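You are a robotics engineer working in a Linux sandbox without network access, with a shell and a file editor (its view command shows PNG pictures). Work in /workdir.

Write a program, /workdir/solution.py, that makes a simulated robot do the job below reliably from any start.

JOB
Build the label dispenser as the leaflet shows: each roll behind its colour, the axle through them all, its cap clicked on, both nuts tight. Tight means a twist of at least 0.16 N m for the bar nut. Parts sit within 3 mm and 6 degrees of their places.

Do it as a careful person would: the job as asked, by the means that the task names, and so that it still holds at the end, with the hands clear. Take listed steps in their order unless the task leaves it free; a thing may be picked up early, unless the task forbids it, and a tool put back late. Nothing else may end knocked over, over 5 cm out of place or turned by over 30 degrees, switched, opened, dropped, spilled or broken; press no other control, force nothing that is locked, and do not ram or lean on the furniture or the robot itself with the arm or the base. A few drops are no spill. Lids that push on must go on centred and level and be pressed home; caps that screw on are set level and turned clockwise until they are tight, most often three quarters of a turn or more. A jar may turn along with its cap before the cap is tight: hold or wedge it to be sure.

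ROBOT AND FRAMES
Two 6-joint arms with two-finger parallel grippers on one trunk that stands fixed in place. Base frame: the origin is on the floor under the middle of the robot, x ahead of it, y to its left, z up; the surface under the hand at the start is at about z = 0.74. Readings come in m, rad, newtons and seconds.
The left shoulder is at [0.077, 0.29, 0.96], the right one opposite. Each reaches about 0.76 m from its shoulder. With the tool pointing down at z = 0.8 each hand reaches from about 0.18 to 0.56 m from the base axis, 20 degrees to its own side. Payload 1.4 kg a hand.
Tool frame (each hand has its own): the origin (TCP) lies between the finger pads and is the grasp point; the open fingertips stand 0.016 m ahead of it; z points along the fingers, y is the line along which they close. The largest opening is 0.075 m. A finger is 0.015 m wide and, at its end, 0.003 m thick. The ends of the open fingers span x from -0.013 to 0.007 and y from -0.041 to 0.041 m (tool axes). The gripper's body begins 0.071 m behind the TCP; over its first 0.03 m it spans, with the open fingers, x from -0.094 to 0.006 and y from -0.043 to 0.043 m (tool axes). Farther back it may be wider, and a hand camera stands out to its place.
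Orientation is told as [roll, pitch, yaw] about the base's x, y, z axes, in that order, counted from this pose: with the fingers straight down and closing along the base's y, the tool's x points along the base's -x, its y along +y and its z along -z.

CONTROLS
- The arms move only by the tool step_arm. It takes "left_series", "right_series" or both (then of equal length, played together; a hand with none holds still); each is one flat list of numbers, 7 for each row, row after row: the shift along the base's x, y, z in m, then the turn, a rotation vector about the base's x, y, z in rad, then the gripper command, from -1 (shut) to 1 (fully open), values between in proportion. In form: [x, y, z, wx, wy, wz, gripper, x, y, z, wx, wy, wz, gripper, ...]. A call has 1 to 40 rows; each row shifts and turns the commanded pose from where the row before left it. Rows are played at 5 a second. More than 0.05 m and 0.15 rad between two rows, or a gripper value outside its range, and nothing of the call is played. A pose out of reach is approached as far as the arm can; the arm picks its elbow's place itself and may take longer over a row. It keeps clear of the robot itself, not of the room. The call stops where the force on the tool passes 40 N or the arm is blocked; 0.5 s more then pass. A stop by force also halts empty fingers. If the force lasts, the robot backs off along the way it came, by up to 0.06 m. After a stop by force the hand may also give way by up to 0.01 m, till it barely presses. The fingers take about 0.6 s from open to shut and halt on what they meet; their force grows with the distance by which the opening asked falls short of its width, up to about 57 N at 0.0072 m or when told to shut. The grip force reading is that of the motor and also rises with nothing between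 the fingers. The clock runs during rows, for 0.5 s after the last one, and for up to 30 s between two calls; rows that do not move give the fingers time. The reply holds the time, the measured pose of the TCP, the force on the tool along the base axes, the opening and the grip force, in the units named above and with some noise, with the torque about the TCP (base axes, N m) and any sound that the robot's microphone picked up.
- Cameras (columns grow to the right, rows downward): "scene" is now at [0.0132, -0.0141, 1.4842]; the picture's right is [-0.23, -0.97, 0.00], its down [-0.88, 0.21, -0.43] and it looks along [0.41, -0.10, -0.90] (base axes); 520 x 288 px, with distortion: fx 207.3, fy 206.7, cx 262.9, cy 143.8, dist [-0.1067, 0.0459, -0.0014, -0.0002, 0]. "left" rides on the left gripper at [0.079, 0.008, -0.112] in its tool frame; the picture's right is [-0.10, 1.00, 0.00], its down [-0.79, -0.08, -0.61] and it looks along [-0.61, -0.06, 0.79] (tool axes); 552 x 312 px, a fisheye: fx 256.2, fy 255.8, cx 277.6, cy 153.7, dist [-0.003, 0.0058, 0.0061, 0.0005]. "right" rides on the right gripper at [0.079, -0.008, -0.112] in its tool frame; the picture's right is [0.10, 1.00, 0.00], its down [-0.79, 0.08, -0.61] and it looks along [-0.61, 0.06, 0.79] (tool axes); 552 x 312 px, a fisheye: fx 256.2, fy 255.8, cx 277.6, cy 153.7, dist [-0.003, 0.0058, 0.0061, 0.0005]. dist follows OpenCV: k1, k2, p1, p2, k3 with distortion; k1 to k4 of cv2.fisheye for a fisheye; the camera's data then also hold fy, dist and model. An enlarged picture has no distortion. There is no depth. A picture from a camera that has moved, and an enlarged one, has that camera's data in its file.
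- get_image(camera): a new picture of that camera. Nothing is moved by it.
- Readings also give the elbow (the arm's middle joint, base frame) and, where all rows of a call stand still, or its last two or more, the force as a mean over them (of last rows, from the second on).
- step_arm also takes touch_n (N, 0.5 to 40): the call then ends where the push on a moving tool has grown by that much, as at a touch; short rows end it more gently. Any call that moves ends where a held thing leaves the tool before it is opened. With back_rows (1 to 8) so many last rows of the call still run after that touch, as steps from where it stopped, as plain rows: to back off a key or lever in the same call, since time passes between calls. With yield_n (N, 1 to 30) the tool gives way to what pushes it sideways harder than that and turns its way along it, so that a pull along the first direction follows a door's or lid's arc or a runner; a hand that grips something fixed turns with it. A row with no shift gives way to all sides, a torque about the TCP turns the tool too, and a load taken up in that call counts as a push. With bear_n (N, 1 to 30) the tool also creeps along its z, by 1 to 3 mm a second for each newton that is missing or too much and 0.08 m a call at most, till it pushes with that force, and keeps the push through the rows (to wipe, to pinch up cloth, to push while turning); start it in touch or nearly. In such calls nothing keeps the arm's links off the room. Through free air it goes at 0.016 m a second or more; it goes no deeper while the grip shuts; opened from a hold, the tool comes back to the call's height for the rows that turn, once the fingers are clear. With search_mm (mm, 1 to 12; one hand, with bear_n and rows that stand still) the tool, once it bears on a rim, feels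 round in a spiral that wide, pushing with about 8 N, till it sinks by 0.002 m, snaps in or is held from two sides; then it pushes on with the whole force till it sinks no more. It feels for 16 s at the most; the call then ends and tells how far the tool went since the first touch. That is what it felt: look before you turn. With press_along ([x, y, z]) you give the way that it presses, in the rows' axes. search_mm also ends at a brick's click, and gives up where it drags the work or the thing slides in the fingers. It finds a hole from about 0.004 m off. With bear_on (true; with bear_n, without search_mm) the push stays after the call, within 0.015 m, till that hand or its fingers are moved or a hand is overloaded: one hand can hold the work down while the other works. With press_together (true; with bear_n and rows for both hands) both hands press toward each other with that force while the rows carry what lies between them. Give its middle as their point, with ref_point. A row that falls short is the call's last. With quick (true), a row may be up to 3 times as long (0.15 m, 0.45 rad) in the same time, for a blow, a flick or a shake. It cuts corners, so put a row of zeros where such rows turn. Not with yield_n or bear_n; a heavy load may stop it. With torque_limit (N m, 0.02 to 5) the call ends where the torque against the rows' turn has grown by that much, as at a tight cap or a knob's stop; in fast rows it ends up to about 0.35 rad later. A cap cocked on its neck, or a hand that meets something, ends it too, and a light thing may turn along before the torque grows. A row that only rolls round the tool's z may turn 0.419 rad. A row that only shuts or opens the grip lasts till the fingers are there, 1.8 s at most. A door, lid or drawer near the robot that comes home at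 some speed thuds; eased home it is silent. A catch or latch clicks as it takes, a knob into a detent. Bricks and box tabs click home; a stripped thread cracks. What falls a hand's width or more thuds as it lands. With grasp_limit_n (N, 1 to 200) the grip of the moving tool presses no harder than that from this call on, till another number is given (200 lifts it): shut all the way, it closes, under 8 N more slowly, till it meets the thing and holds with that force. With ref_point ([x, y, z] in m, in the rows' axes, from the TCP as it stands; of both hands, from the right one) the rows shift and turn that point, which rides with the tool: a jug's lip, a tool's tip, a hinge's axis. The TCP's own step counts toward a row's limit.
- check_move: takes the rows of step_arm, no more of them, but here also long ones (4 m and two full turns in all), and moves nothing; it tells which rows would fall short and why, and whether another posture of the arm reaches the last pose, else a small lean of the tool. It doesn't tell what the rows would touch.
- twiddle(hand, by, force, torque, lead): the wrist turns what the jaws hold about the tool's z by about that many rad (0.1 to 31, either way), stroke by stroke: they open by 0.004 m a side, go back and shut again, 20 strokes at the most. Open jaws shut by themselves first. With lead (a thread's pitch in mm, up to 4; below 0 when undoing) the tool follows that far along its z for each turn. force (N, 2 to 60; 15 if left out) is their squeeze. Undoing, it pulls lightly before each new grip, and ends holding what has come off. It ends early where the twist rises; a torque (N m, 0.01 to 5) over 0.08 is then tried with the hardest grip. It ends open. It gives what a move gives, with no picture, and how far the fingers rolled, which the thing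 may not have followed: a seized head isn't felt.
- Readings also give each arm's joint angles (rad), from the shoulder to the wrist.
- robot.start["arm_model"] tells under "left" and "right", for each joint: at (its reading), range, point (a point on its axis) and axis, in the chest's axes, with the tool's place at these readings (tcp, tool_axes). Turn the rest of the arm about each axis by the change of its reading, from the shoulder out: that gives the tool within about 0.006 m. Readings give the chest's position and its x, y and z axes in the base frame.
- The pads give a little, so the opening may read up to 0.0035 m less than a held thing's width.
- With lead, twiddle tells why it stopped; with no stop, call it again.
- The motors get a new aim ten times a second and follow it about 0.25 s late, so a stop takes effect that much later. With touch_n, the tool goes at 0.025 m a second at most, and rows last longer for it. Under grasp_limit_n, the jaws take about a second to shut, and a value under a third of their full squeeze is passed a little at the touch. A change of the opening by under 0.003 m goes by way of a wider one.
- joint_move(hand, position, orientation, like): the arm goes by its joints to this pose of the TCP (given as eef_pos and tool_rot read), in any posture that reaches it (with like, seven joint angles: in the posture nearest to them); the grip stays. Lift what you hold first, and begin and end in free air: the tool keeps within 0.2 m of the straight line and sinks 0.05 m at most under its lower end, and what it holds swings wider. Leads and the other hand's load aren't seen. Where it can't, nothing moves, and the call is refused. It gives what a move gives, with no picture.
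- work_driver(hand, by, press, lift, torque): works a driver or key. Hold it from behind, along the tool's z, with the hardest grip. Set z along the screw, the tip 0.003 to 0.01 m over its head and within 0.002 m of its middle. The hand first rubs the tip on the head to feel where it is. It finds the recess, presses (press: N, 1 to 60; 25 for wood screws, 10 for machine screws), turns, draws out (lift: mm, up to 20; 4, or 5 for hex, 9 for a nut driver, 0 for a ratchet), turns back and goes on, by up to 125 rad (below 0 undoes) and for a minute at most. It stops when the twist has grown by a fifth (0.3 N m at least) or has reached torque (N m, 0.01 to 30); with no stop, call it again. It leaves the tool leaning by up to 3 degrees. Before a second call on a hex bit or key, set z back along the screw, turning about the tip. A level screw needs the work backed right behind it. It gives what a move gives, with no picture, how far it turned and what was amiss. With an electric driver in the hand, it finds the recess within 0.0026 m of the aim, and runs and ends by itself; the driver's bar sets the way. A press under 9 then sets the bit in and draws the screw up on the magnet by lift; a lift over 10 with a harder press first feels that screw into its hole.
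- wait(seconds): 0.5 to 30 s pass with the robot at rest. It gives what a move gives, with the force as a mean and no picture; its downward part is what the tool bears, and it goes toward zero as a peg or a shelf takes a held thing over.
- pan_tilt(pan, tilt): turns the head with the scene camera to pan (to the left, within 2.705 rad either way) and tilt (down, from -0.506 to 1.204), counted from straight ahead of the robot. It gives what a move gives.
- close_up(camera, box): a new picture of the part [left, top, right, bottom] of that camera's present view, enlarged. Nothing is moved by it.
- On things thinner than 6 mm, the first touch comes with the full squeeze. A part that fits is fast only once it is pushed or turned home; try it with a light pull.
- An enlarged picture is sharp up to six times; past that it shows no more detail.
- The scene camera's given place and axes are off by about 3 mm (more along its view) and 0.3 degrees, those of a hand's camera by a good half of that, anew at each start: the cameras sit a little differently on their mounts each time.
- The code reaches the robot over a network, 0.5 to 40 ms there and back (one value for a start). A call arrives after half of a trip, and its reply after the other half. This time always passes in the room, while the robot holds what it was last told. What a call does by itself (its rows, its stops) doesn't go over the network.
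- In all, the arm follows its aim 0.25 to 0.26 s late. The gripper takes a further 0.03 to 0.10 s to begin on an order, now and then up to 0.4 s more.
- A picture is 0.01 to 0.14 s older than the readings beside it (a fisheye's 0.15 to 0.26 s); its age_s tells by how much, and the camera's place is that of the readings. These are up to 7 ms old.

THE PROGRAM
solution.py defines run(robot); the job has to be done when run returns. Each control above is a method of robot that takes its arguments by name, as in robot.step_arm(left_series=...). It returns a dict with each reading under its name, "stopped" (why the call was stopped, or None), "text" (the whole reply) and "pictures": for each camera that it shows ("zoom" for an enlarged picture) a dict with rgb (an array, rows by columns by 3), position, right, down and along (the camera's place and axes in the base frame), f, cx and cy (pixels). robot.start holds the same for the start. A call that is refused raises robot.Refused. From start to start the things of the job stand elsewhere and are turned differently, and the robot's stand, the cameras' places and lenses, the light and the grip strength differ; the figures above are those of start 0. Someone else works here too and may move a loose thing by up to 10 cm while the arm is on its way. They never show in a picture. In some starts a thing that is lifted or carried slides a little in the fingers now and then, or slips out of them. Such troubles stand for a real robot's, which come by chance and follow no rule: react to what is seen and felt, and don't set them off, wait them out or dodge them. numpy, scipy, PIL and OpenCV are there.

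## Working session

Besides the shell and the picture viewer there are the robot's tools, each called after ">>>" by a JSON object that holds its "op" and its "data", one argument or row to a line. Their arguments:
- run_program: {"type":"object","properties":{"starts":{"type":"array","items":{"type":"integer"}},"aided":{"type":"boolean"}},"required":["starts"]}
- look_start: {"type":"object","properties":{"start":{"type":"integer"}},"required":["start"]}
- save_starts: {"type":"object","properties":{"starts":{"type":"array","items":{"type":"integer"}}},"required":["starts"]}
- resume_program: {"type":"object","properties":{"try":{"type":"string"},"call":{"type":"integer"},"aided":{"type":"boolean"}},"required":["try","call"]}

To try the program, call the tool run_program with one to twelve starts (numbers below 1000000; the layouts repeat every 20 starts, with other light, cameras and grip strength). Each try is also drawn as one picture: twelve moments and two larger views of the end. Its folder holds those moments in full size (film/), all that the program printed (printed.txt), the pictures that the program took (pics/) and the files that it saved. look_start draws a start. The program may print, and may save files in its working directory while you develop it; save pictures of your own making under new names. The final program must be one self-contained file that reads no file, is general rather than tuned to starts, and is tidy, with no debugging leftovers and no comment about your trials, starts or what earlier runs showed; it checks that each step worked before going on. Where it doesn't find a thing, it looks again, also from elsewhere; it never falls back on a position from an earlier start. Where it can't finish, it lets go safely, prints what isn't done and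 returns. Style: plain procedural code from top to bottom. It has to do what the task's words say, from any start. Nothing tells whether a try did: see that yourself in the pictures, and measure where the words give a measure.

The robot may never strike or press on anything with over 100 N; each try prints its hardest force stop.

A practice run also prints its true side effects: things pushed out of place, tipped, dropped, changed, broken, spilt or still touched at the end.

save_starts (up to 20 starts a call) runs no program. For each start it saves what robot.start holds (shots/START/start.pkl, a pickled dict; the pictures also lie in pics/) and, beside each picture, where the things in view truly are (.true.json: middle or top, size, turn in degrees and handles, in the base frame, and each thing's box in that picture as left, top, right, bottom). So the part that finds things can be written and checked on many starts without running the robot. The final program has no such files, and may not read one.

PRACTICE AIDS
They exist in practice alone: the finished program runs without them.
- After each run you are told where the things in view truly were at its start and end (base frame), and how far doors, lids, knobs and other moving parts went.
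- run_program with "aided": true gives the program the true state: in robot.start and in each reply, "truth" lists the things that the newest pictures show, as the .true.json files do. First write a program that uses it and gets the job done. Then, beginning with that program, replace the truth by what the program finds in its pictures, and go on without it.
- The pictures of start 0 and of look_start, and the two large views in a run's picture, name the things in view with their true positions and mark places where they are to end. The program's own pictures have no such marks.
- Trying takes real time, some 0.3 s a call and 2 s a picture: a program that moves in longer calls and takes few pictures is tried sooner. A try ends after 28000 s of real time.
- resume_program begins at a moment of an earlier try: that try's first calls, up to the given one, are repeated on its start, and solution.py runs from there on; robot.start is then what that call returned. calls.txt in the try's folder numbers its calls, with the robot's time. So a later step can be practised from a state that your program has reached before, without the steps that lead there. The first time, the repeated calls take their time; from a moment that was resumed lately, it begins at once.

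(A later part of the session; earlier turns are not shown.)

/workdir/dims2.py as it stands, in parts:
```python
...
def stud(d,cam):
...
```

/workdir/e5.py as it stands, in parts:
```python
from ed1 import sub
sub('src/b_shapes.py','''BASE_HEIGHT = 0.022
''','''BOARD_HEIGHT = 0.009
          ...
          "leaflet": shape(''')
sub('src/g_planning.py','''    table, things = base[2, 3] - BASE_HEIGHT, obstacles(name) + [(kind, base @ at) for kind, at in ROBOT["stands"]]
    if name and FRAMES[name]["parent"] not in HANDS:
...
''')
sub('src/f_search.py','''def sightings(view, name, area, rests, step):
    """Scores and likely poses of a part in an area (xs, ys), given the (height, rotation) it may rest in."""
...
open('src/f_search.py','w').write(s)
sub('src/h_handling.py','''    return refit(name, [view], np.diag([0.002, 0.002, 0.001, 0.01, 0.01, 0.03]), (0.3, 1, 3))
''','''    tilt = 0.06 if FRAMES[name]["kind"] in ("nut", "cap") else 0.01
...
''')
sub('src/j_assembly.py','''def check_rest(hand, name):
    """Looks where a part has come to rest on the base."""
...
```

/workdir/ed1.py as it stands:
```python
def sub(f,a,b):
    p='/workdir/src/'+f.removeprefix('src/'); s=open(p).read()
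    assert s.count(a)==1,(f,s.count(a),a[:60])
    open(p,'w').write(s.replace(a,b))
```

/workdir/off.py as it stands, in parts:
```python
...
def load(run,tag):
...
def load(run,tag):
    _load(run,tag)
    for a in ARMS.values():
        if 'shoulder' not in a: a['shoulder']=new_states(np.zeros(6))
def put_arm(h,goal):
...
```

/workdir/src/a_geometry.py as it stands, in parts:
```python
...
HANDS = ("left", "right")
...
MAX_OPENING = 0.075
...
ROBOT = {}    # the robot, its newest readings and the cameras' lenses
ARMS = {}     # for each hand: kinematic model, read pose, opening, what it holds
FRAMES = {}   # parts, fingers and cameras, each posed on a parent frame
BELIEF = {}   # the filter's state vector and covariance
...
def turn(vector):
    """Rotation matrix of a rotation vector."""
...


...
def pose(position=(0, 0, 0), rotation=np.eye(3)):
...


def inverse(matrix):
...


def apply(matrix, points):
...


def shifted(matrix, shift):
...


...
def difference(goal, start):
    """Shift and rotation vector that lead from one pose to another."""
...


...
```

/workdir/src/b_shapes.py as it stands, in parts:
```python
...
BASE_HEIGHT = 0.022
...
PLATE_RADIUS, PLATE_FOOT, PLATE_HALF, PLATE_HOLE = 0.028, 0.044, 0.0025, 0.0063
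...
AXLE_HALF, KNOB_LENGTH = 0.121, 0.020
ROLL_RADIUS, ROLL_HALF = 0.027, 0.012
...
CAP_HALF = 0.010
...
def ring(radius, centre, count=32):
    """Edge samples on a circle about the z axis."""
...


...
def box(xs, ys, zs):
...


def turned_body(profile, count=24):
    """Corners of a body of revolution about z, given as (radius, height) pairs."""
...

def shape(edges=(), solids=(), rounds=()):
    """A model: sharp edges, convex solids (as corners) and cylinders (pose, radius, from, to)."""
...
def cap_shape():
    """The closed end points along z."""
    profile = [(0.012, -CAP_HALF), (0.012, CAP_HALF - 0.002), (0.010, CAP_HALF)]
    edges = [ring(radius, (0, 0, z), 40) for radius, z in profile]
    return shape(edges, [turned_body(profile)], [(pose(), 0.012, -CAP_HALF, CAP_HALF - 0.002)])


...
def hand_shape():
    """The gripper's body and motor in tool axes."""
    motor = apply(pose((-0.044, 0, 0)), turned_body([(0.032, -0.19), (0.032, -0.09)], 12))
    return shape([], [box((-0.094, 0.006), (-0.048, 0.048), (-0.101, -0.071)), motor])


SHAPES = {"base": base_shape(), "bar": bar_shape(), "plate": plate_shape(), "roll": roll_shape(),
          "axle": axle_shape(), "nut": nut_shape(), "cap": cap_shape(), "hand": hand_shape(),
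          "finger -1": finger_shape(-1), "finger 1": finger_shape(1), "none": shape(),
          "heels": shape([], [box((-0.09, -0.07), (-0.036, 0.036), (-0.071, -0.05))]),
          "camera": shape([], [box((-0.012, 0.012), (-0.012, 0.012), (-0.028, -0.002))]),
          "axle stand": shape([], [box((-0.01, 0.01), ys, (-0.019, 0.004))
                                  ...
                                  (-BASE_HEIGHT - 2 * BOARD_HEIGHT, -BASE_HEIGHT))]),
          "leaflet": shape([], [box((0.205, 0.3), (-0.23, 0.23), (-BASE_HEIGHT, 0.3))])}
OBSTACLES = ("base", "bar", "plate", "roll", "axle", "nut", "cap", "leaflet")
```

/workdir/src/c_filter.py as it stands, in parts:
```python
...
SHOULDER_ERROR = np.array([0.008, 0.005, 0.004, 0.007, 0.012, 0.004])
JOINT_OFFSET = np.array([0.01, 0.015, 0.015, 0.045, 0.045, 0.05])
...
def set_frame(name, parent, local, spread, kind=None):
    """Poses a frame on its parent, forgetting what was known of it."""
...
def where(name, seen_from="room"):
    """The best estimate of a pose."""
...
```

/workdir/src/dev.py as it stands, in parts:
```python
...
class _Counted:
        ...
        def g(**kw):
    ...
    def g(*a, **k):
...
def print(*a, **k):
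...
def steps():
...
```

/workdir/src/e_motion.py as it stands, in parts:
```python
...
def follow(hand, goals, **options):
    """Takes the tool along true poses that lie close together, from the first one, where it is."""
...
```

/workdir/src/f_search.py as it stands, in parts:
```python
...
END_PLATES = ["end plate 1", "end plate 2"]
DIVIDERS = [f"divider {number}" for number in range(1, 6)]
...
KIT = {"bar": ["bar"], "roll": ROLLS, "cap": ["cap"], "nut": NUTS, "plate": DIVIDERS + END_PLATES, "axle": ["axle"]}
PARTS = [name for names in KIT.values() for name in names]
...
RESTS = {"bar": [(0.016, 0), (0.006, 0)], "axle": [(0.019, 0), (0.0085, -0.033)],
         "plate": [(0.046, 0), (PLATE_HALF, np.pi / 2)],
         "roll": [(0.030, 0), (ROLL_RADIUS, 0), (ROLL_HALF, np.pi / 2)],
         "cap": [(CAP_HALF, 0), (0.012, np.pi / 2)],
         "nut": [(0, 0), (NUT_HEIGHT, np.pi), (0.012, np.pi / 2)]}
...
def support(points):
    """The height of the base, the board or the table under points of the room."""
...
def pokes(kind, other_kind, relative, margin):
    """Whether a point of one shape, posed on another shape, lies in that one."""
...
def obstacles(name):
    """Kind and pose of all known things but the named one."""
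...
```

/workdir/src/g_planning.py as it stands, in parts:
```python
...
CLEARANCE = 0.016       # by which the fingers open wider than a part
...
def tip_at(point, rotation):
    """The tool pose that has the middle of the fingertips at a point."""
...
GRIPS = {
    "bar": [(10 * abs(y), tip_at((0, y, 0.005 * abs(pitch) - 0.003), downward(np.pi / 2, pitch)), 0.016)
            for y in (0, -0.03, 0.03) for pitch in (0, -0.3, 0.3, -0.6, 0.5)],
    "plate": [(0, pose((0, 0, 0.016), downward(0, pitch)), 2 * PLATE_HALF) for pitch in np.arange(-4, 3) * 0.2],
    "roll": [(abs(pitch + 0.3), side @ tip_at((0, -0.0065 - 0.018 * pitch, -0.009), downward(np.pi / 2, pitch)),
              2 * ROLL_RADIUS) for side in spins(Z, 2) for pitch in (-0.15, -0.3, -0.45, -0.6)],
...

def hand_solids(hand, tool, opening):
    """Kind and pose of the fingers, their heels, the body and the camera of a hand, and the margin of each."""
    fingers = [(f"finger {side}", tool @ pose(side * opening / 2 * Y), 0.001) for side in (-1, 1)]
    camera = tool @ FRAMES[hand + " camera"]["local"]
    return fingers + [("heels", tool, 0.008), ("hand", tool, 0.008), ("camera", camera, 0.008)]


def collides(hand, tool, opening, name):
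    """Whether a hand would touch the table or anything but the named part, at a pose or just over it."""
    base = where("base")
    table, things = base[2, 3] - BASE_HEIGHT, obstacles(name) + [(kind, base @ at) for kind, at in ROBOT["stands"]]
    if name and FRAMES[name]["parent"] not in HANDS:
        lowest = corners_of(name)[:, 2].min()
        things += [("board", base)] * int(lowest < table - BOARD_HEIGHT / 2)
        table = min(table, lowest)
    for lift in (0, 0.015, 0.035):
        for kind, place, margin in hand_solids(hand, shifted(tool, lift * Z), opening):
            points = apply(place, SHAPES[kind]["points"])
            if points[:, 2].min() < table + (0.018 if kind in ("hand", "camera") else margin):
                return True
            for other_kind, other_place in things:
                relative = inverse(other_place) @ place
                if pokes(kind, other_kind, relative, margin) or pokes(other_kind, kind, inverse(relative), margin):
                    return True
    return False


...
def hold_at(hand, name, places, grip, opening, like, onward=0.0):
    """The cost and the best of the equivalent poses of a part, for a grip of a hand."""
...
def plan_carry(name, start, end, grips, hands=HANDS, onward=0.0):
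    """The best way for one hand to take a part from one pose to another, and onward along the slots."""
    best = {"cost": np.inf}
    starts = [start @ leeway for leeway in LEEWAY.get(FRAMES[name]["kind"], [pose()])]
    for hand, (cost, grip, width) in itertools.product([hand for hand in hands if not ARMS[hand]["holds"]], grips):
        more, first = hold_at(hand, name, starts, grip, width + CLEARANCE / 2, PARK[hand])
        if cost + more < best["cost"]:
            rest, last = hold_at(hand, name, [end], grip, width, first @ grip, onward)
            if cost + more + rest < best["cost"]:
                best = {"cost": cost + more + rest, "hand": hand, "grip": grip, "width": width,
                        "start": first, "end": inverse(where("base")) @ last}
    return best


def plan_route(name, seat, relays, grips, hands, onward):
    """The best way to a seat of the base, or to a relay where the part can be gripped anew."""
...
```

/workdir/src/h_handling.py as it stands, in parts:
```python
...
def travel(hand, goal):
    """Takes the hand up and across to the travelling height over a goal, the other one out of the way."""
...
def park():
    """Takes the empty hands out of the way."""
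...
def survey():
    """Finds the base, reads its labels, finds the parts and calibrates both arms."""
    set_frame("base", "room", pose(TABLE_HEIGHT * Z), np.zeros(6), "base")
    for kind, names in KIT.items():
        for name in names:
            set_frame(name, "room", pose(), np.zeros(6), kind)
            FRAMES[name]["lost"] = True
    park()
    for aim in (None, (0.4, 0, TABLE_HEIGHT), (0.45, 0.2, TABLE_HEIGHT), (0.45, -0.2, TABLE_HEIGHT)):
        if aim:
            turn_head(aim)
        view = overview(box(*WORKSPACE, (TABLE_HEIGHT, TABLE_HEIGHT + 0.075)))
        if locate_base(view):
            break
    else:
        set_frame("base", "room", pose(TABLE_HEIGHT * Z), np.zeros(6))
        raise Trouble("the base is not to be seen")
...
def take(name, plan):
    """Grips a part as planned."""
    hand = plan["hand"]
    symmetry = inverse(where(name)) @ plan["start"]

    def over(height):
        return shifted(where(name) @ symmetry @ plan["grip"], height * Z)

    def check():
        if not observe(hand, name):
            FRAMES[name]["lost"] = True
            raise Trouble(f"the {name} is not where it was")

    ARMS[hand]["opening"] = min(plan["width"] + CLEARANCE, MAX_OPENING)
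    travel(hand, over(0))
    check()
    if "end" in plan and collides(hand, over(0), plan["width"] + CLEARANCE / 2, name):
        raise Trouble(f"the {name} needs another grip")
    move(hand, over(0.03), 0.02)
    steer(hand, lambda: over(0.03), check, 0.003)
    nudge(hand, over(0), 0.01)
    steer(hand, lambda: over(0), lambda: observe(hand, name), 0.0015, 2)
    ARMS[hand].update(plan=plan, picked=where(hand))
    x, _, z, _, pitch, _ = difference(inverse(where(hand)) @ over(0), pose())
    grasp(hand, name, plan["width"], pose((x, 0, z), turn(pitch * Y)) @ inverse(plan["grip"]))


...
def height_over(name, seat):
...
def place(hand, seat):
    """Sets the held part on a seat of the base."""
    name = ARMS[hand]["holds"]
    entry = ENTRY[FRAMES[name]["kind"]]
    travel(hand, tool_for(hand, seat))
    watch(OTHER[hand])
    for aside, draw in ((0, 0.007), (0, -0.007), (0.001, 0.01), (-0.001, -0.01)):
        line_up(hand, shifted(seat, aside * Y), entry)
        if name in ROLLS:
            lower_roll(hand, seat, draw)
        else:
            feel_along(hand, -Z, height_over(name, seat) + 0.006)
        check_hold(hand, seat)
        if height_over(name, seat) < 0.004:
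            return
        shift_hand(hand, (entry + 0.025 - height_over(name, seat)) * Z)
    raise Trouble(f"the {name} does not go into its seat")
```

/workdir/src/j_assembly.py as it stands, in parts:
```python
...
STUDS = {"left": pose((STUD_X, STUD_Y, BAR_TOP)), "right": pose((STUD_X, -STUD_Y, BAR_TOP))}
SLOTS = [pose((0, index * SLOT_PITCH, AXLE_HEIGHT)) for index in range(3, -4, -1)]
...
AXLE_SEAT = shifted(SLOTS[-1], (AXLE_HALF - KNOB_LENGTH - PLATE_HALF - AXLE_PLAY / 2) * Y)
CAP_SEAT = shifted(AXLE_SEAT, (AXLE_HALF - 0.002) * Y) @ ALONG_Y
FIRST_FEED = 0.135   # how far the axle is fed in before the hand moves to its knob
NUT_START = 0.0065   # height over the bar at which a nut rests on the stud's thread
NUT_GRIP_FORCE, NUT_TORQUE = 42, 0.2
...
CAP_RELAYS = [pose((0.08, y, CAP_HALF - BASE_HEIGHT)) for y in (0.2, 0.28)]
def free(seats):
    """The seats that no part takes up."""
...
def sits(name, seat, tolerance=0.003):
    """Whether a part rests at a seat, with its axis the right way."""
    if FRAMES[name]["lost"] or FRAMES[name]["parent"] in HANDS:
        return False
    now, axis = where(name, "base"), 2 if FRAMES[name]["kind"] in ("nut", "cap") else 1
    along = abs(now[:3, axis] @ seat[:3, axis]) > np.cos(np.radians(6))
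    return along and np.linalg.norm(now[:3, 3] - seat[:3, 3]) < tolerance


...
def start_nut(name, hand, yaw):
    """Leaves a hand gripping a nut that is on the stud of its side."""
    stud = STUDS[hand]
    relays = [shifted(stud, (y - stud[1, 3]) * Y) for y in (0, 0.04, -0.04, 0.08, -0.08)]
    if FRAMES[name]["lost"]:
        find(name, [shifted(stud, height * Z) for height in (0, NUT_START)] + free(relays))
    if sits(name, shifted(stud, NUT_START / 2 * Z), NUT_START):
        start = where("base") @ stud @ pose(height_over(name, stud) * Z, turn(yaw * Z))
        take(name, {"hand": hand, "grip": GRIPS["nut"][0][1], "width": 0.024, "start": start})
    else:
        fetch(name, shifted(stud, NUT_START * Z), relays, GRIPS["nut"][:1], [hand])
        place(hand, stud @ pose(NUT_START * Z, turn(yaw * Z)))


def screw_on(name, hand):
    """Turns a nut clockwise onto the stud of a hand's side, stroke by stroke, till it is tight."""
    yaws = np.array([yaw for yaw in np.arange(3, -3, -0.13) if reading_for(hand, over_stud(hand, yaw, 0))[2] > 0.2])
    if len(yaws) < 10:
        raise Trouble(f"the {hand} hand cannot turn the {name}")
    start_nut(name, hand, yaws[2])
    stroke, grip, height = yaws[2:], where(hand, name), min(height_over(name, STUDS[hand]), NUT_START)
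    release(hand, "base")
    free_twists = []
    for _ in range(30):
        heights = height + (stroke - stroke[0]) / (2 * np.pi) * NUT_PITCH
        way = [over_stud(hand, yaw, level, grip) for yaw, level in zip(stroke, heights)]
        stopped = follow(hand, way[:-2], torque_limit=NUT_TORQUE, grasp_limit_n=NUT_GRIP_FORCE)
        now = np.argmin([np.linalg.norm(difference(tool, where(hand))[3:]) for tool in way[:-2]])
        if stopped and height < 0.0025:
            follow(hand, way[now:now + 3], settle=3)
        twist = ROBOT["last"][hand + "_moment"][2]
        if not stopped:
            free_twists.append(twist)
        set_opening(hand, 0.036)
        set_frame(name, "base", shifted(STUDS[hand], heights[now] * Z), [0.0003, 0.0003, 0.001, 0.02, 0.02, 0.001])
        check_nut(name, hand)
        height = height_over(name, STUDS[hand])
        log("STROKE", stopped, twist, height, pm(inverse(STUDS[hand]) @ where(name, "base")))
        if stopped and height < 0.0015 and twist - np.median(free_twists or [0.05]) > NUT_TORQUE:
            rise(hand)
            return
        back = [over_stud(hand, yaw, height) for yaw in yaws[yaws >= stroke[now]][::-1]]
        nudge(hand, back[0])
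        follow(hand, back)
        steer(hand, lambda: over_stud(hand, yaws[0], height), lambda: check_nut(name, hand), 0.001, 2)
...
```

View /workdir/tmp/m.png

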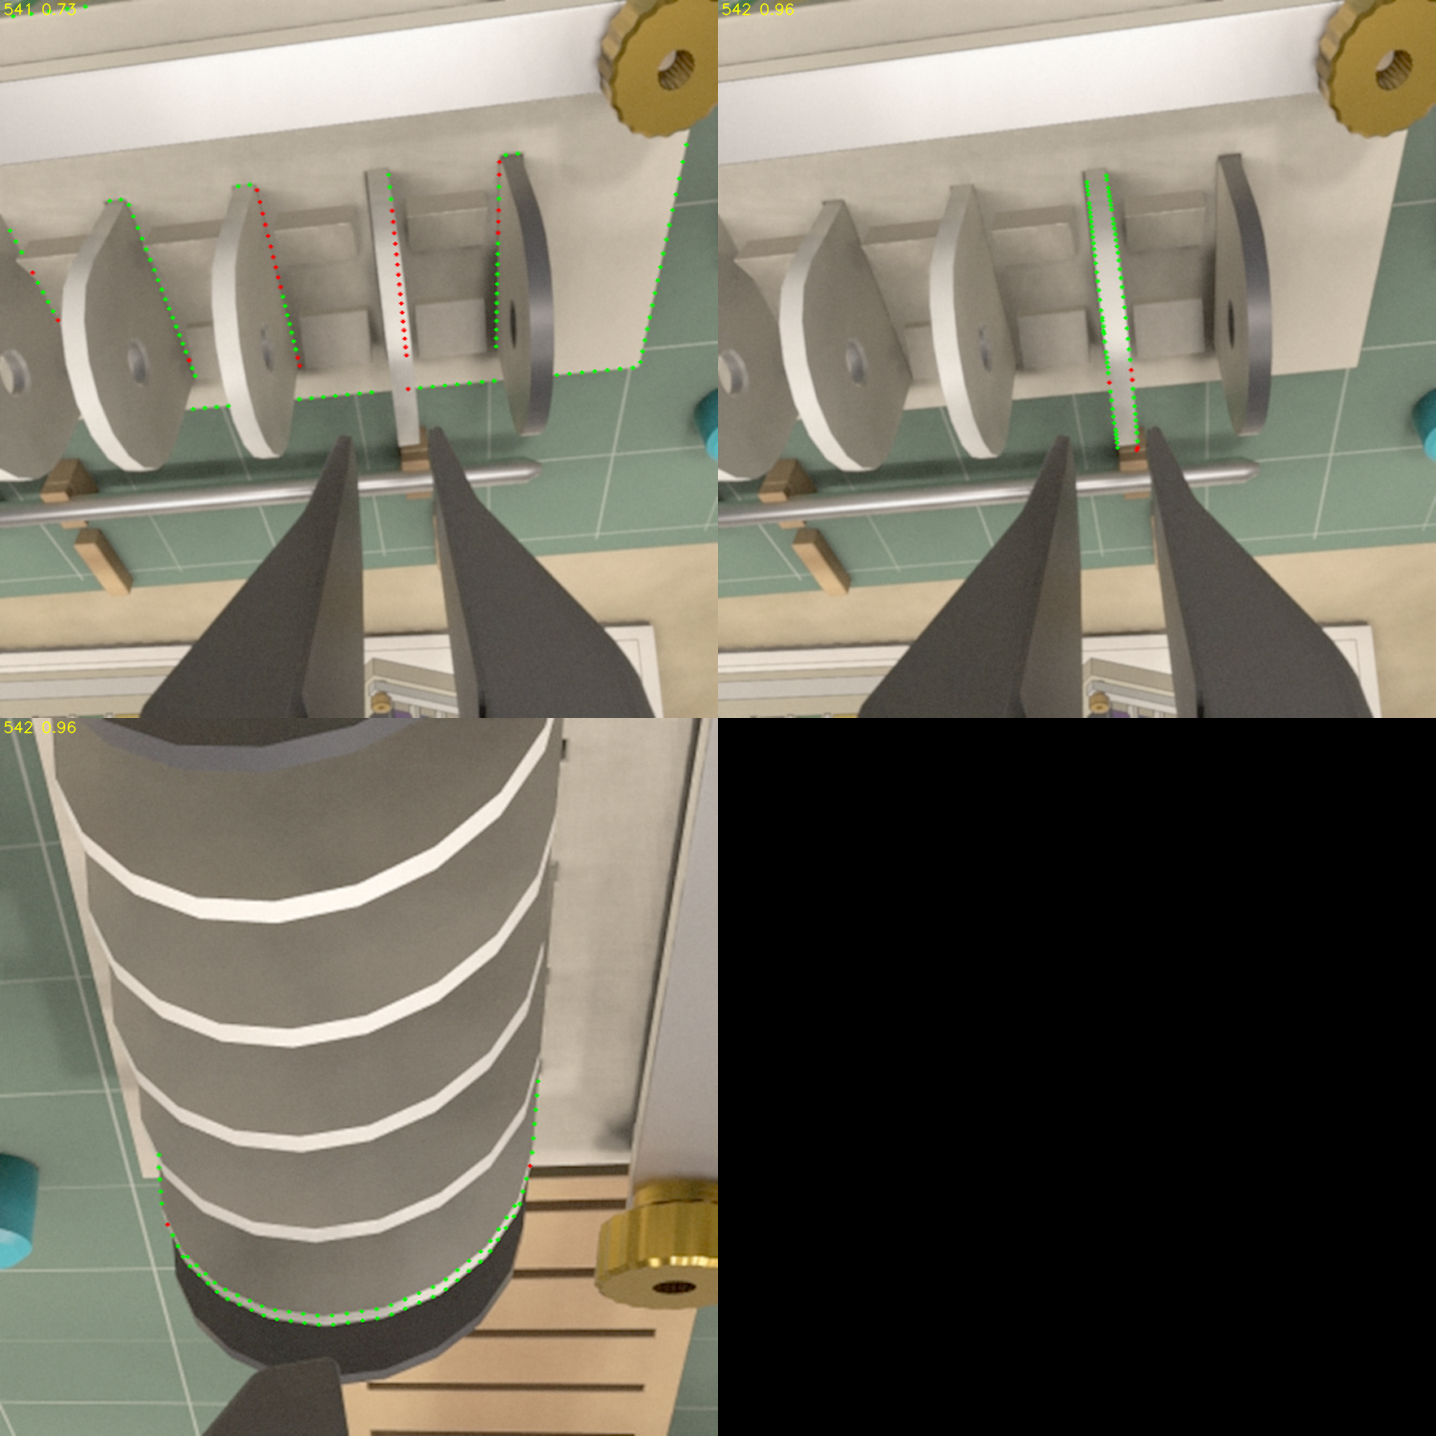

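```bash
cd /workdir && cat > e6.py <<'EOF'
from ed1 import sub
sub('b_shapes.py','''    """The gripper's body and motor in tool axes."""
    motor = apply(pose((-0.044, 0, 0)), turned_body([(0.032, -0.19), (0.032, -0.09)], 12))
    return shape([], [box((-0.094, 0.006), (-0.048, 0.048), (-0.101, -0.071)), motor])
''','''    """The gripper's body, rail and motor in tool axes."""
    motor = apply(pose((-0.044, 0, 0)), turned_body([(0.032, -0.19), (0.032, -0.09)], 12))
    rail = box((-0.005, 0.007), (-0.048, 0.048), (-0.071, -0.061))
    return shape([], [box((-0.094, 0.006), (-0.048, 0.048), (-0.101, -0.071)), rail, motor])
''')
sub('b_shapes.py','''          "leaflet": shape(''','''          "trunk": shape([], [box((0, 0.19), (-0.3, 0.3), (0.6, 0.85))]),
          "leaflet": shape(''')
sub('g_planning.py','''    table, things = base[2, 3] - BASE_HEIGHT, obstacles(name) + [(kind, base @ at) for kind, at in ROBOT["stands"]]
''','''    table = base[2, 3] - BASE_HEIGHT
    things = obstacles(name) + [(kind, base @ at) for kind, at in ROBOT["stands"]] + [("trunk", pose())]
''')
sub('g_planning.py','''        more, first = hold_at(hand, name, starts''','''        cost += sum(used[0] == hand and used[1] is grip for used in FRAMES[name]["grips used"])
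        more, first = hold_at(hand, name, starts''')
sub('h_handling.py','''            FRAMES[name]["lost"] = True
    park()
''','''            FRAMES[name].update({"lost": True, "grips used": []})
    park()
''')
sub('h_handling.py','''    ARMS[hand]["opening"] = min(plan["width"] + CLEARANCE, MAX_OPENING)
    travel(hand, over(0))
    check()
''','''    ARMS[hand]["opening"] = min(plan["width"] + CLEARANCE, MAX_OPENING)
    travel(hand, over(0))
    check()
    FRAMES[name]["grips used"].append((hand, plan["grip"]))
''')
sub('h_handling.py','if height_over(name, seat) < 0.004:','if height_over(name, seat) < 0.007:')
sub('j_assembly.py','''    return along and np.linalg.norm(now[:3, 3] - seat[:3, 3]) < tolerance
''','''    return along and np.linalg.norm((now[:3, 3] - seat[:3, 3]) * (1, 1, 0.6)) < tolerance
''')
sub('j_assembly.py','''        stopped = follow(hand, way[:-2], torque_limit=NUT_TORQUE, grasp_limit_n=NUT_GRIP_FORCE)
        now = np.argmin([np.linalg.norm(difference(tool, where(hand))[3:]) for tool in way[:-2]])
        if stopped and height < 0.0025:
            follow(hand, way[now:now + 3], settle=3)
        twist = ROBOT["last"][hand + "_moment"][2]
        if not stopped:
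            free_twists.append(twist)
''','''        stopped = follow(hand, way[:-2], torque_limit=NUT_TORQUE, grasp_limit_n=NUT_GRIP_FORCE)
        now = np.argmin([np.linalg.norm(difference(tool, where(hand))[3:]) for tool in way[:-2]])
        if not stopped:
            free_twists.append(ROBOT["last"][hand + "_moment"][2])
        twist = wind_up(hand, way[now:], np.median(free_twists or [0.05])) if stopped and height < 0.0025 else 0
''')
sub('j_assembly.py','''        if stopped and height < 0.0015 and twist - np.median(free_twists or [0.05]) > NUT_TORQUE:''','''        if height < 0.0015 and twist > NUT_TORQUE:''')
sub('j_assembly.py','''def screw_on(name, hand):''','''def wind_up(hand, way, friction):
    """Turns on along a way, a little at a time, till the nut resists well; tells the twist beyond friction."""
    for step in itertools.pairwise(way[:6]):
        follow(hand, step, settle=3)
        twist = ROBOT["last"][hand + "_moment"][2] - friction
        if twist > 1.2 * NUT_TORQUE:
            break
    return twist


def screw_on(name, hand):''')
sub('j_assembly.py','sits(name, shifted(stud, NUT_START / 2 * Z), NUT_START)','sits(name, shifted(stud, NUT_START / 2 * Z), 0.004)')
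EOF
python e6.py && python build.py && python lint.py; sed -i "s/^        if 'shoulder' not in a: a\['shoulder'\]=new_states(np.zeros(6))/&\n    for e in FRAMES.values(): e['grips used']=[]/" off.py; (OMP_NUM_THREADS=1 timeout 570 python t26.py 0 1 all > tmp/sw0.txt 2>&1 & OMP_NUM_THREADS=1 timeout 570 python t26.py 1 2 all > tmp/sw1.txt 2>&1; wait; cat tmp/sw0.txt tmp/sw1.txt | cut -c1-330)
```

```text
UNUSED pm
0 (0.332, -0.15) br:r0.3 n2:l0.4/30 n1:l0.8>r0.0/32 e2:r0.3 e1:l0.4 d3:r0.1 d4:r0.4 d1:l0.4>r0.1 d5:l1.0 d2:l0.4 r3:r1.2 r4:r0.9 r5:r1.5 r2:r1.5 r6:r1.3 r1:r0.5>r0.9 ae:r0.9[9] knob0.3[2] room 0.52 0.53 tilt 0.00 cp:l2.2 19s
0 (0.332, -0.1) br:r0.4 n1:l1.1/31 n2:l0.2>r0.0/32 e1:r0.5 e2:l0.1 d5:l0.1>r0.1 d2:l0.8 d3:l0.4 d1:l0.4 d4:l0.1 r6:r0.5 r3:r0.5 r1:r1.1 r2:r0.9 r4:r0.5>r0.9 r5:r1.5 ae:r1.0[2] knob0.7[3] room 0.51 0.40 tilt 0.30 cp:l2.2 18s
0 (0.332, -0.05) br:r0.4 n2:l1.1/30 n1:l0.2>r0.0/31 e1:l0.1>r0.3 e2:l0.1 d1:r0.8 d3:l0.5 d5:l0.4 d2:l0.3 d4:l0.1 r4:r0.5 r1:r0.5 r2:r0.8 r5:r0.6 r6:r1.6 r3:r1.3 ae:r0.7[2] knob0.9[3] room 0.61 0.31 tilt 0.30 cp:l2.2 14s
0 (0.332, 0) br:l0.5 n2:l0.2/31 n1:l0.8>r0.2/31 e1:l0.4 e2:l0.0 d1:l0.3 d2:l0.1 d3:l0.1 d4:l0.1 d5:l0.1 r1:r0.5 r2:r0.5 r4:r0.5 r3:r0.6 r5:r1.4 r6:r1.1 ae:r0.5[2] knob1.2[3] room 0.26 0.27 tilt 0.40 cp:l1.8 14s
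0 (0.382, -0.15) br:r0.4 n2:l0.8/30 n1:l0.7>r0.0/31 e1:l0.4>r0.1 e2:l0.4 d2:r0.3 d4:r0.4 d1:r0.8 d5:l1.0 d3:l0.7 r2:r1.1 r4:r0.9 r6:r1.0 r5:r1.4 r1:r0.5>r0.9 r3:r0.5>r0.9 ae:r0.8[9] knob0.5[2] room 0.75 0.56 tilt 0.26 cp:l2.3 23s
0 (0.382, -0.1) br:r0.5 n2:l1.6/30 n1:l0.7>r0.0/31 e2:l0.4>r0.4 e1:l0.4 d4:r0.8 d1:l0.6>r0.2 d5:l1.6 d2:l0.9 d3:l0.6 r3:r0.5 r1:r0.5 r5:r1.0 r4:r0.8 r6:r0.5>r0.5 r2:r1.4 ae:r0.9[2] knob0.7[3] room 0.53 0.39 tilt 0.30 cp:l2.5 18s
0 (0.382, -0.05) br:r0.6 n2:l0.6/30 n1:l0.2>r0.3/31 e1:l1.7 e2:l0.1 d1:l1.0 d3:l0.6 d4:l0.4 d2:l0.4 d5:l0.3 r6:r0.5 r2:r0.5 r4:r0.5 r3:r0.6 r1:r1.5 r5:r1.1 ae:r0.5[2] knob1.0[3] room 0.52 0.28 tilt 0.30 cp:l2.3 14s
0 (0.382, 0) br:r0.9 n2:l1.5/30 n1:l0.2>r0.3/30 e1:l1.4 e2:l0.1 d5:l0.9 d3:l0.4 d4:l0.4 d2:l0.4 d1:l0.2 r1:r0.6 r6:r0.5 r3:r0.5 r2:r0.5 r4:r1.1 r5:r0.8 ae:r0.5[2] knob1.4[3] room 0.31 0.20 tilt 0.40 cp:l2.2 15s
0 (0.432, -0.1) br:r1.3 n2:l0.7>l1.3/30 n1:l0.6>r0.6/30 e2:r1.4 e1:l0.4 d2:r0.9 d1:l2.0 d5:l1.4 d3:l0.9 d4:l0.7 r4:r0.6 r5:r0.7 r2:r1.3 r1:r1.2 r3:r0.5>r0.6 r6:r1.5 ae:r1.2[9] knob0.6[3] room 0.68 0.53 tilt 0.40 cp:l2.9 25s
0 (0.432, -0.05) br:r1.7 n1:l1.5/31 n2:l0.6>r0.3/30 e1:l0.4>r0.8 e2:l0.4 d1:r1.6 d4:l1.4 d2:l0.8 d5:l0.5 d3:l0.4 r6:r0.5 r3:r0.6 r2:r0.8 r1:r0.9 r5:r1.4 r4:r1.2 ae:r1.6[2] knob0.7[3] room 0.51 0.37 tilt 0.30 cp:l2.4 16s
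0 (0.432, 0) br:l1.1 n1:l1.1/30 n2:l0.2>r1.3/30 e2:l0.8 e1:l0.1 d1:l0.4 d5:l0.4 d3:l0.1 d4:l0.1 d2:l0.1 r3:r0.6 r2:r0.6 r5:r0.7 r6:r0.7 r4:r1.2 r1:r1.7 ae:r2.0[1] knob1.1[3] room 0.34 0.29 tilt 0.30 cp:l1.8 18s
0 (0.432, 0.05) br:l1.1 n1:l0.6>l0.6/31 n2:l0.6>r0.7/31 e1:l0.6 e2:l0.1 d5:l0.4 d2:l0.4 d4:l0.3 d3:l0.2 d1:l0.1 r2:r0.9 r5:r0.6 r6:r0.5 r3:r0.6 r1:r2.0 r4:r0.8 ae:r2.0[0] knob1.3[3] room 0.44 0.20 tilt 0.30 cp:l1.8 18s
1 (0.332, -0.15) br:r0.3 n1:l0.1/30 n2:l0.4>r0.3/32 e1:r0.3 e2:l0.1 d4:r0.5 d5:r0.8 d1:l1.0 d2:l0.4 d3:l0.4 r5:r1.2 r2:r0.9 r6:r1.4 r4:r0.5>r0.9 r1:r0.5>r0.9 r3:r0.5>r0.9 ae:r1.0[9] knob0.5[2] room 0.55 0.45 tilt 0.26 cp:l2.2 20s
1 (0.332, -0.1) br:r0.4 n2:l1.1/31 n1:l0.3>r0.1/31 e1:r0.7 e2:l0.1 d4:r0.4 d5:l1.1 d2:l0.6 d3:l0.5 d1:l0.3 r3:r0.6 r5:r0.5 r2:r1.5 r1:r1.2 r4:r0.5>r0.6 r6:r0.5>r0.6 ae:r1.3[9] knob0.6[2] room 0.44 0.36 tilt 0.00 cp:l2.2 23s
1 (0.332, -0.05) br:r0.4 n2:l1.4>l0.5/30 n1:l0.2>r0.0/31 e1:l0.1>r0.2 e2:l0.1 d1:r0.7 d4:l0.7 d3:l0.4 d5:l0.4 d2:l0.2 r2:r0.5 r5:r0.5 r3:r0.7 r4:r0.6 r1:r1.7 r6:r1.3 ae:r0.6[2] knob1.0[3] room 0.64 0.28 tilt 0.30 cp:l2.2 23s
1 (0.332, 0) br:l0.4 n1:l0.5/31 n2:l0.2>r0.5/31 e1:l0.3 e2:l0.0 d1:l0.1 d4:l0.1 d3:l0.1 d2:l0.0 d5:l0.0 r1:r0.5 r6:r0.5 r5:r0.5 r2:r0.6 r4:r1.3 r3:r1.2 ae:r0.6[2] knob1.2[3] room 0.49 0.19 tilt 0.30 cp:l1.8 13s
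1 (0.382, -0.15) br:r0.4 n2:l0.3/30 n1:l0.7>r0.0/31 e2:r1.1 e1:l0.4 d4:r0.2 d3:r0.4 d2:l1.4 d5:l0.8 d1:l0.4 r3:r0.9 r6:r0.8 r1:r1.7 r5:r1.4 r4:r0.5>r0.9 r2:r0.5>r0.9 ae:r1.0[9] knob0.3[2] room 0.53 0.48 tilt 0.00 cp:l2.1 20s
1 (0.382, -0.1) br:r0.6 n1:l0.7/31 n2:l0.7>r0.0/31 e2:r0.4 e1:l0.3 d4:r0.8 d5:l1.1 d1:l0.7 d3:l0.4 d2:l0.4 r5:r0.7 r3:r0.6 r1:r1.5 r4:r1.2 r6:r1.3 r2:r0.5>r0.6 ae:r1.1[9] knob0.3[2] room 0.51 0.45 tilt 0.00 cp:l2.4 18s
1 (0.382, -0.05) br:r0.6 n1:l1.6/30 n2:l0.5>r0.1/31 e1:r1.1 e2:l0.4 d2:l0.4>r0.3 d4:l1.4 d3:l0.8 d1:l0.5 d5:l0.4 r4:r0.5 r2:r0.5 r3:r0.7 r1:r0.7 r6:r1.5 r5:r1.2 ae:r0.6[2] knob0.9[3] room 0.57 0.31 tilt 0.30 cp:l2.6 15s
1 (0.382, 0) br:r1.1 n1:l0.7>l0.3/31 n2:l0.7>r0.6/31 e1:l0.9 e2:l0.1 d4:l0.7 d1:l0.4 d3:l0.3 d2:l0.1 d5:l0.1 r6:r0.5 r5:r0.5 r3:r0.5 r2:r0.6 r4:r1.0 r1:r1.0 ae:r0.7[2] knob1.5[0] room 0.58 0.84 tilt 0.75 cp:l2.0 16s
1 (0.432, -0.1) br:r0.6 n2:l1.7/30 n1:l0.6>r1.0/31 e2:r1.5 e1:l0.4 d3:r0.9 d1:l2.3 d5:l1.5 d2:l1.1 d4:l0.8 r2:r0.6 r6:r0.7 r1:r1.3 r4:r1.2 r5:r0.5>r0.6 r3:r1.6 ae:r1.4[9] knob0.6[3] room 0.62 0.49 tilt 0.40 cp:l2.5 26s
1 (0.432, -0.05) br:r1.5 n1:l1.4/30 n2:l0.6>r0.6/30 e2:l2.1 e1:l0.3 d5:l1.5 d4:l1.0 d2:l0.8 d1:l0.4 d3:l0.4 r3:r0.6 r6:r0.6 r2:r1.0 r5:r0.9 r1:r1.6 r4:r1.5 ae:r1.5[9] knob0.7[3] room 0.69 0.43 tilt 0.40 cp:l2.3 16s
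1 (0.432, 0) br:l2.1 n2:l0.9>l0.7/30 n1:l0.6>r0.9/30 e2:l1.4 e1:l0.2 d2:l1.0 d5:l0.8 d1:l0.4 d3:l0.4 d4:l0.4 r1:r1.1 r5:r0.6 r4:r0.6 r6:r0.6 r3:r1.1 r2:r1.2 ae:r2.2[9] knob1.0[3] room 0.46 0.27 tilt 0.30 cp:l2.0 19s
1 (0.432, 0.05) br:l0.6 n2:l1.2/31 n1:l0.6>r0.8/30 e1:l0.4 e2:l0.1 d5:l0.1 d4:l0.1 d3:l0.1 d2:l0.1 d1:l0.1 r4:r0.6 r5:r0.5 r6:r0.5 r3:r0.6 r2:r1.1 r1:r0.5>l0.6 ae:r1.3[0] knob1.5[0] room 0.77 0.88 tilt 0.75 cp:l1.8 18s
```

```bash
cd /workdir && cp -r src src_bak7 && cat > e6.py <<'EOF'
from ed1 import sub
sub('g_planning.py','''

def hand_solids(''','''
# Slanting grips, by which a part that has fallen over is turned upright: pitch and the fingertips' place.
GRIPS["plate"] += [(1, tip_at((0, y, -0.002), downward(np.pi / 2, pitch)), 2 * PLATE_RADIUS)
                   for pitch, y in ((-1.02, -0.0017), (0.8, 0.0027))]
GRIPS["roll"] += [(1, side @ tip_at((0, y, -0.004), downward(np.pi / 2, pitch)), 2 * ROLL_RADIUS)
                  for side in spins(Z, 2) for pitch, y in ((-1.0, 0.003), (0.75, -0.003))]
for round_part, middle in (("nut", 0.011), ("cap", 0)):
    GRIPS[round_part] += [(1, tip_at(middle * Z + 0.003 * rotation[:, 2], rotation), 0.024)
                          for rotation in (downward(0, pitch) for pitch in (-2.6, -1.3, -1.0, 0.8, 1.4, 2.35))]


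def hand_solids(''')
sub('f_search.py','''         "cap": [(CAP_HALF, 0), (0.012, np.pi / 2)],''','''         "cap": [(CAP_HALF, 0), (CAP_HALF, np.pi), (0.012, np.pi / 2)],''')
sub('b_shapes.py','''    edges = [ring(radius, (0, 0, z), 40) for radius, z in profile]
    return shape(edges, [turned_body(profile)]''','''    edges = [ring(radius, (0, 0, z), 40) for radius, z in profile + [(0.0055, -CAP_HALF)]]
    return shape(edges, [turned_body(profile)]''')
EOF
python e6.py && cat > t43.py <<'EOF'
# fallen-part planning sweep: t43.py seed n kind restindex
exec(open('off.py').read())
LAY=sorted({(0.332,-0.1),(0.332,-0.05),(0.332,0),(0.332,-0.15),(0.382,-0.05),(0.382,-0.1),(0.382,-0.15),(0.382,0),(0.432,-0.1),(0.432,-0.05),(0.432,0),(0.432,0.05)})
rng=np.random.default_rng(int(sys.argv[1])); kind=sys.argv[3]; height,tilt=RESTS[kind][int(sys.argv[4])]; out=[]; t0=time.time()
if len(sys.argv)>5: exec(sys.argv[5])
for it in range(int(sys.argv[2])):
    W=LAY[it%12]
    load('023_start35','s0')
    rel={n:where(n,'base') for n in PARTS}
    for a in ARMS.values():
        BELIEF['mean'][a['offset']]=rng.normal(size=6)*JOINT_OFFSET; BELIEF['mean'][a['shoulder']]=rng.normal(size=6)*SHOULDER_ERROR
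    set_frame('base','room',pose((*W,0.771)),np.zeros(6))
    for n in PARTS: set_frame(n,'base',rel[n],np.zeros(6))
    ROBOT['stands']=[(FRAMES[n]['kind']+' stand',rel[n]) for n in DIVIDERS+END_PLATES+['axle']]
    victim=KIT[kind][rng.integers(len(KIT[kind]))]
    for st in steps():
        fn=st[1].__name__
        if fn=='put_in': name,seat=st[2:4]; relays=st[4] if len(st)>4 else (); kw=(GRIPS[FRAMES[name]['kind']],HANDS,0.0)
        elif fn=='screw_on':
            name,hand=st[2:]; stud=STUDS[hand]; seat=shifted(stud,NUT_START*Z); relays=[shifted(stud,(y-stud[1,3])*Y) for y in (0,0.04,-0.04,0.08,-0.08)]+globals().get('NUT_RELAYS',[]); kw=(GRIPS['nut'][:1],[hand],0.0)
        elif fn=='push_axle_home': name='axle'; seat=shifted(SLOTS[-1],-(AXLE_HALF+0.008)*Y); relays=(); kw=(GRIPS['axle'],['right'],FIRST_FEED+0.003)
        else: name='cap'; seat=CAP_SEAT; relays=CAP_RELAYS; kw=(GRIPS['cap'],['left'],0.0)
        if name==victim: break
        set_frame(name,'base',AXLE_SEAT if name=='axle' else seat,np.zeros(6))
    things=obstacles(name)+[(k,where('base')@at) for k,at in ROBOT['stands']]
    while True:
        s=rng.uniform(0,1); p=rel[name][:3,3]*(1-s)+seat[:3,3]*s+rng.normal(size=3)*0.04
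        yaw=rng.uniform(0,7) if kind not in ('bar','axle') else rng.normal()*0.15
        c=pose(p,turn(yaw*Z)@turn(tilt*X)); c[2,3]=support((where('base')@c)[:3,3])-0.771+height
        P=apply(where('base')@c,SHAPES[kind]['points'])
        if np.ptp(support(P))<0.001 and c[2,3]-height<-0.01 and not any(pokes(kind,k,inverse(o)@where('base')@c,0.002) or pokes(k,kind,inverse(where('base')@c)@o,0.002) for k,o in things): break
    set_frame(name,'base',c,np.zeros(6)); s=''
    try:
        for _ in range(3):
            p=plan_route(name,seat,free(relays),*kw)
            s+=f"{p['hand'][0]}{[i for i,g in enumerate(GRIPS[kind]) if g[1] is p['grip']][0]}"
            if 'relay' not in p: break
            set_frame(name,'base',p['end'],np.zeros(6)); s+='>'
        else: s+='LOOP'
    except Trouble: s+='FAIL(%.0f,%.0f,%.0f)'%(*c[:2,3]*1e3,np.degrees(yaw)%360)
    out.append(s)
print(kind,sys.argv[4],sum('FAIL' in s or 'LOOP' in s for s in out),'of',len(out),' '.join(out),f'{time.time()-t0:.0f}s',flush=True)
EOF
export OMP_NUM_THREADS=1; (timeout 500 python t43.py 0 24 plate 1; timeout 200 python t43.py 0 12 cap 2;  timeout 200 python t43.py 0 12 bar 1; timeout 200 python t43.py 0 12 axle 1) > tmp/sw0.txt 2>&1 & (timeout 400 python t43.py 0 12 roll 2; timeout 200 python t43.py 0 12 roll 1; timeout 200 python t43.py 0 12 nut 2) > tmp/sw1.txt 2>&1; wait; cat tmp/sw0.txt tmp/sw1.txt
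```

```text
plate 1 23 of 24 FAIL(100,343,66) FAIL(-155,-10,176) FAIL(71,-27,269) FAIL(76,308,65) FAIL(63,360,293) FAIL(57,171,234) FAIL(93,114,20) FAIL(99,143,220) l7 FAIL(47,235,187) FAIL(68,174,13) FAIL(96,255,289) FAIL(77,155,41) FAIL(90,-1,247) FAIL(91,151,52) FAIL(111,-19,41) FAIL(56,328,2) FAIL(70,278,115) FAIL(-148,206,172) FAIL(45,269,182) FAIL(76,280,133) FAIL(87,256,136) FAIL(54,258,271) FAIL(59,184,232) 43s
cap 2 8 of 12 FAIL(64,133,15) FAIL(57,144,18) FAIL(34,218,16) l9 FAIL(88,227,24) l11 FAIL(63,176,320) l11 l11 FAIL(64,193,77) FAIL(128,180,16) FAIL(128,139,115) 42s
bar 1 2 of 12 r0 r0 r1 FAIL(177,-13,2) r10 r1 r6 FAIL(173,6,359) r3 r1 l3 l3 18s
axle 1 9 of 12 FAIL(73,-62,350) FAIL(74,-226,356) FAIL(114,29,7) r0 FAIL(79,-163,353) FAIL(-12,-278,360) FAIL(52,-91,1) r0 FAIL(110,-41,355) r0 FAIL(64,-62,352) FAIL(72,-89,344) 6s
roll 2 7 of 12 FAIL(110,-155,185) FAIL(-25,-181,225) r9>r0 r9>r1 FAIL(-18,-205,326) r9>r0 FAIL(57,-183,89) r9>r0 FAIL(-38,-195,2) r9>r1 FAIL(-37,-209,246) FAIL(39,-235,109) 168s
roll 1 0 of 12 r0 r1 r0 r1 r1 r1 r1 r1 r5 r1 r1 r4>r0 15s
nut 2 8 of 12 FAIL(27,242,144) l10>r0 l10>r0 FAIL(61,201,235) FAIL(135,216,138) FAIL(35,218,232) FAIL(-146,117,263) FAIL(47,229,157) FAIL(76,249,271) l11>l0 FAIL(-84,124,277) l11>l0 43s
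```

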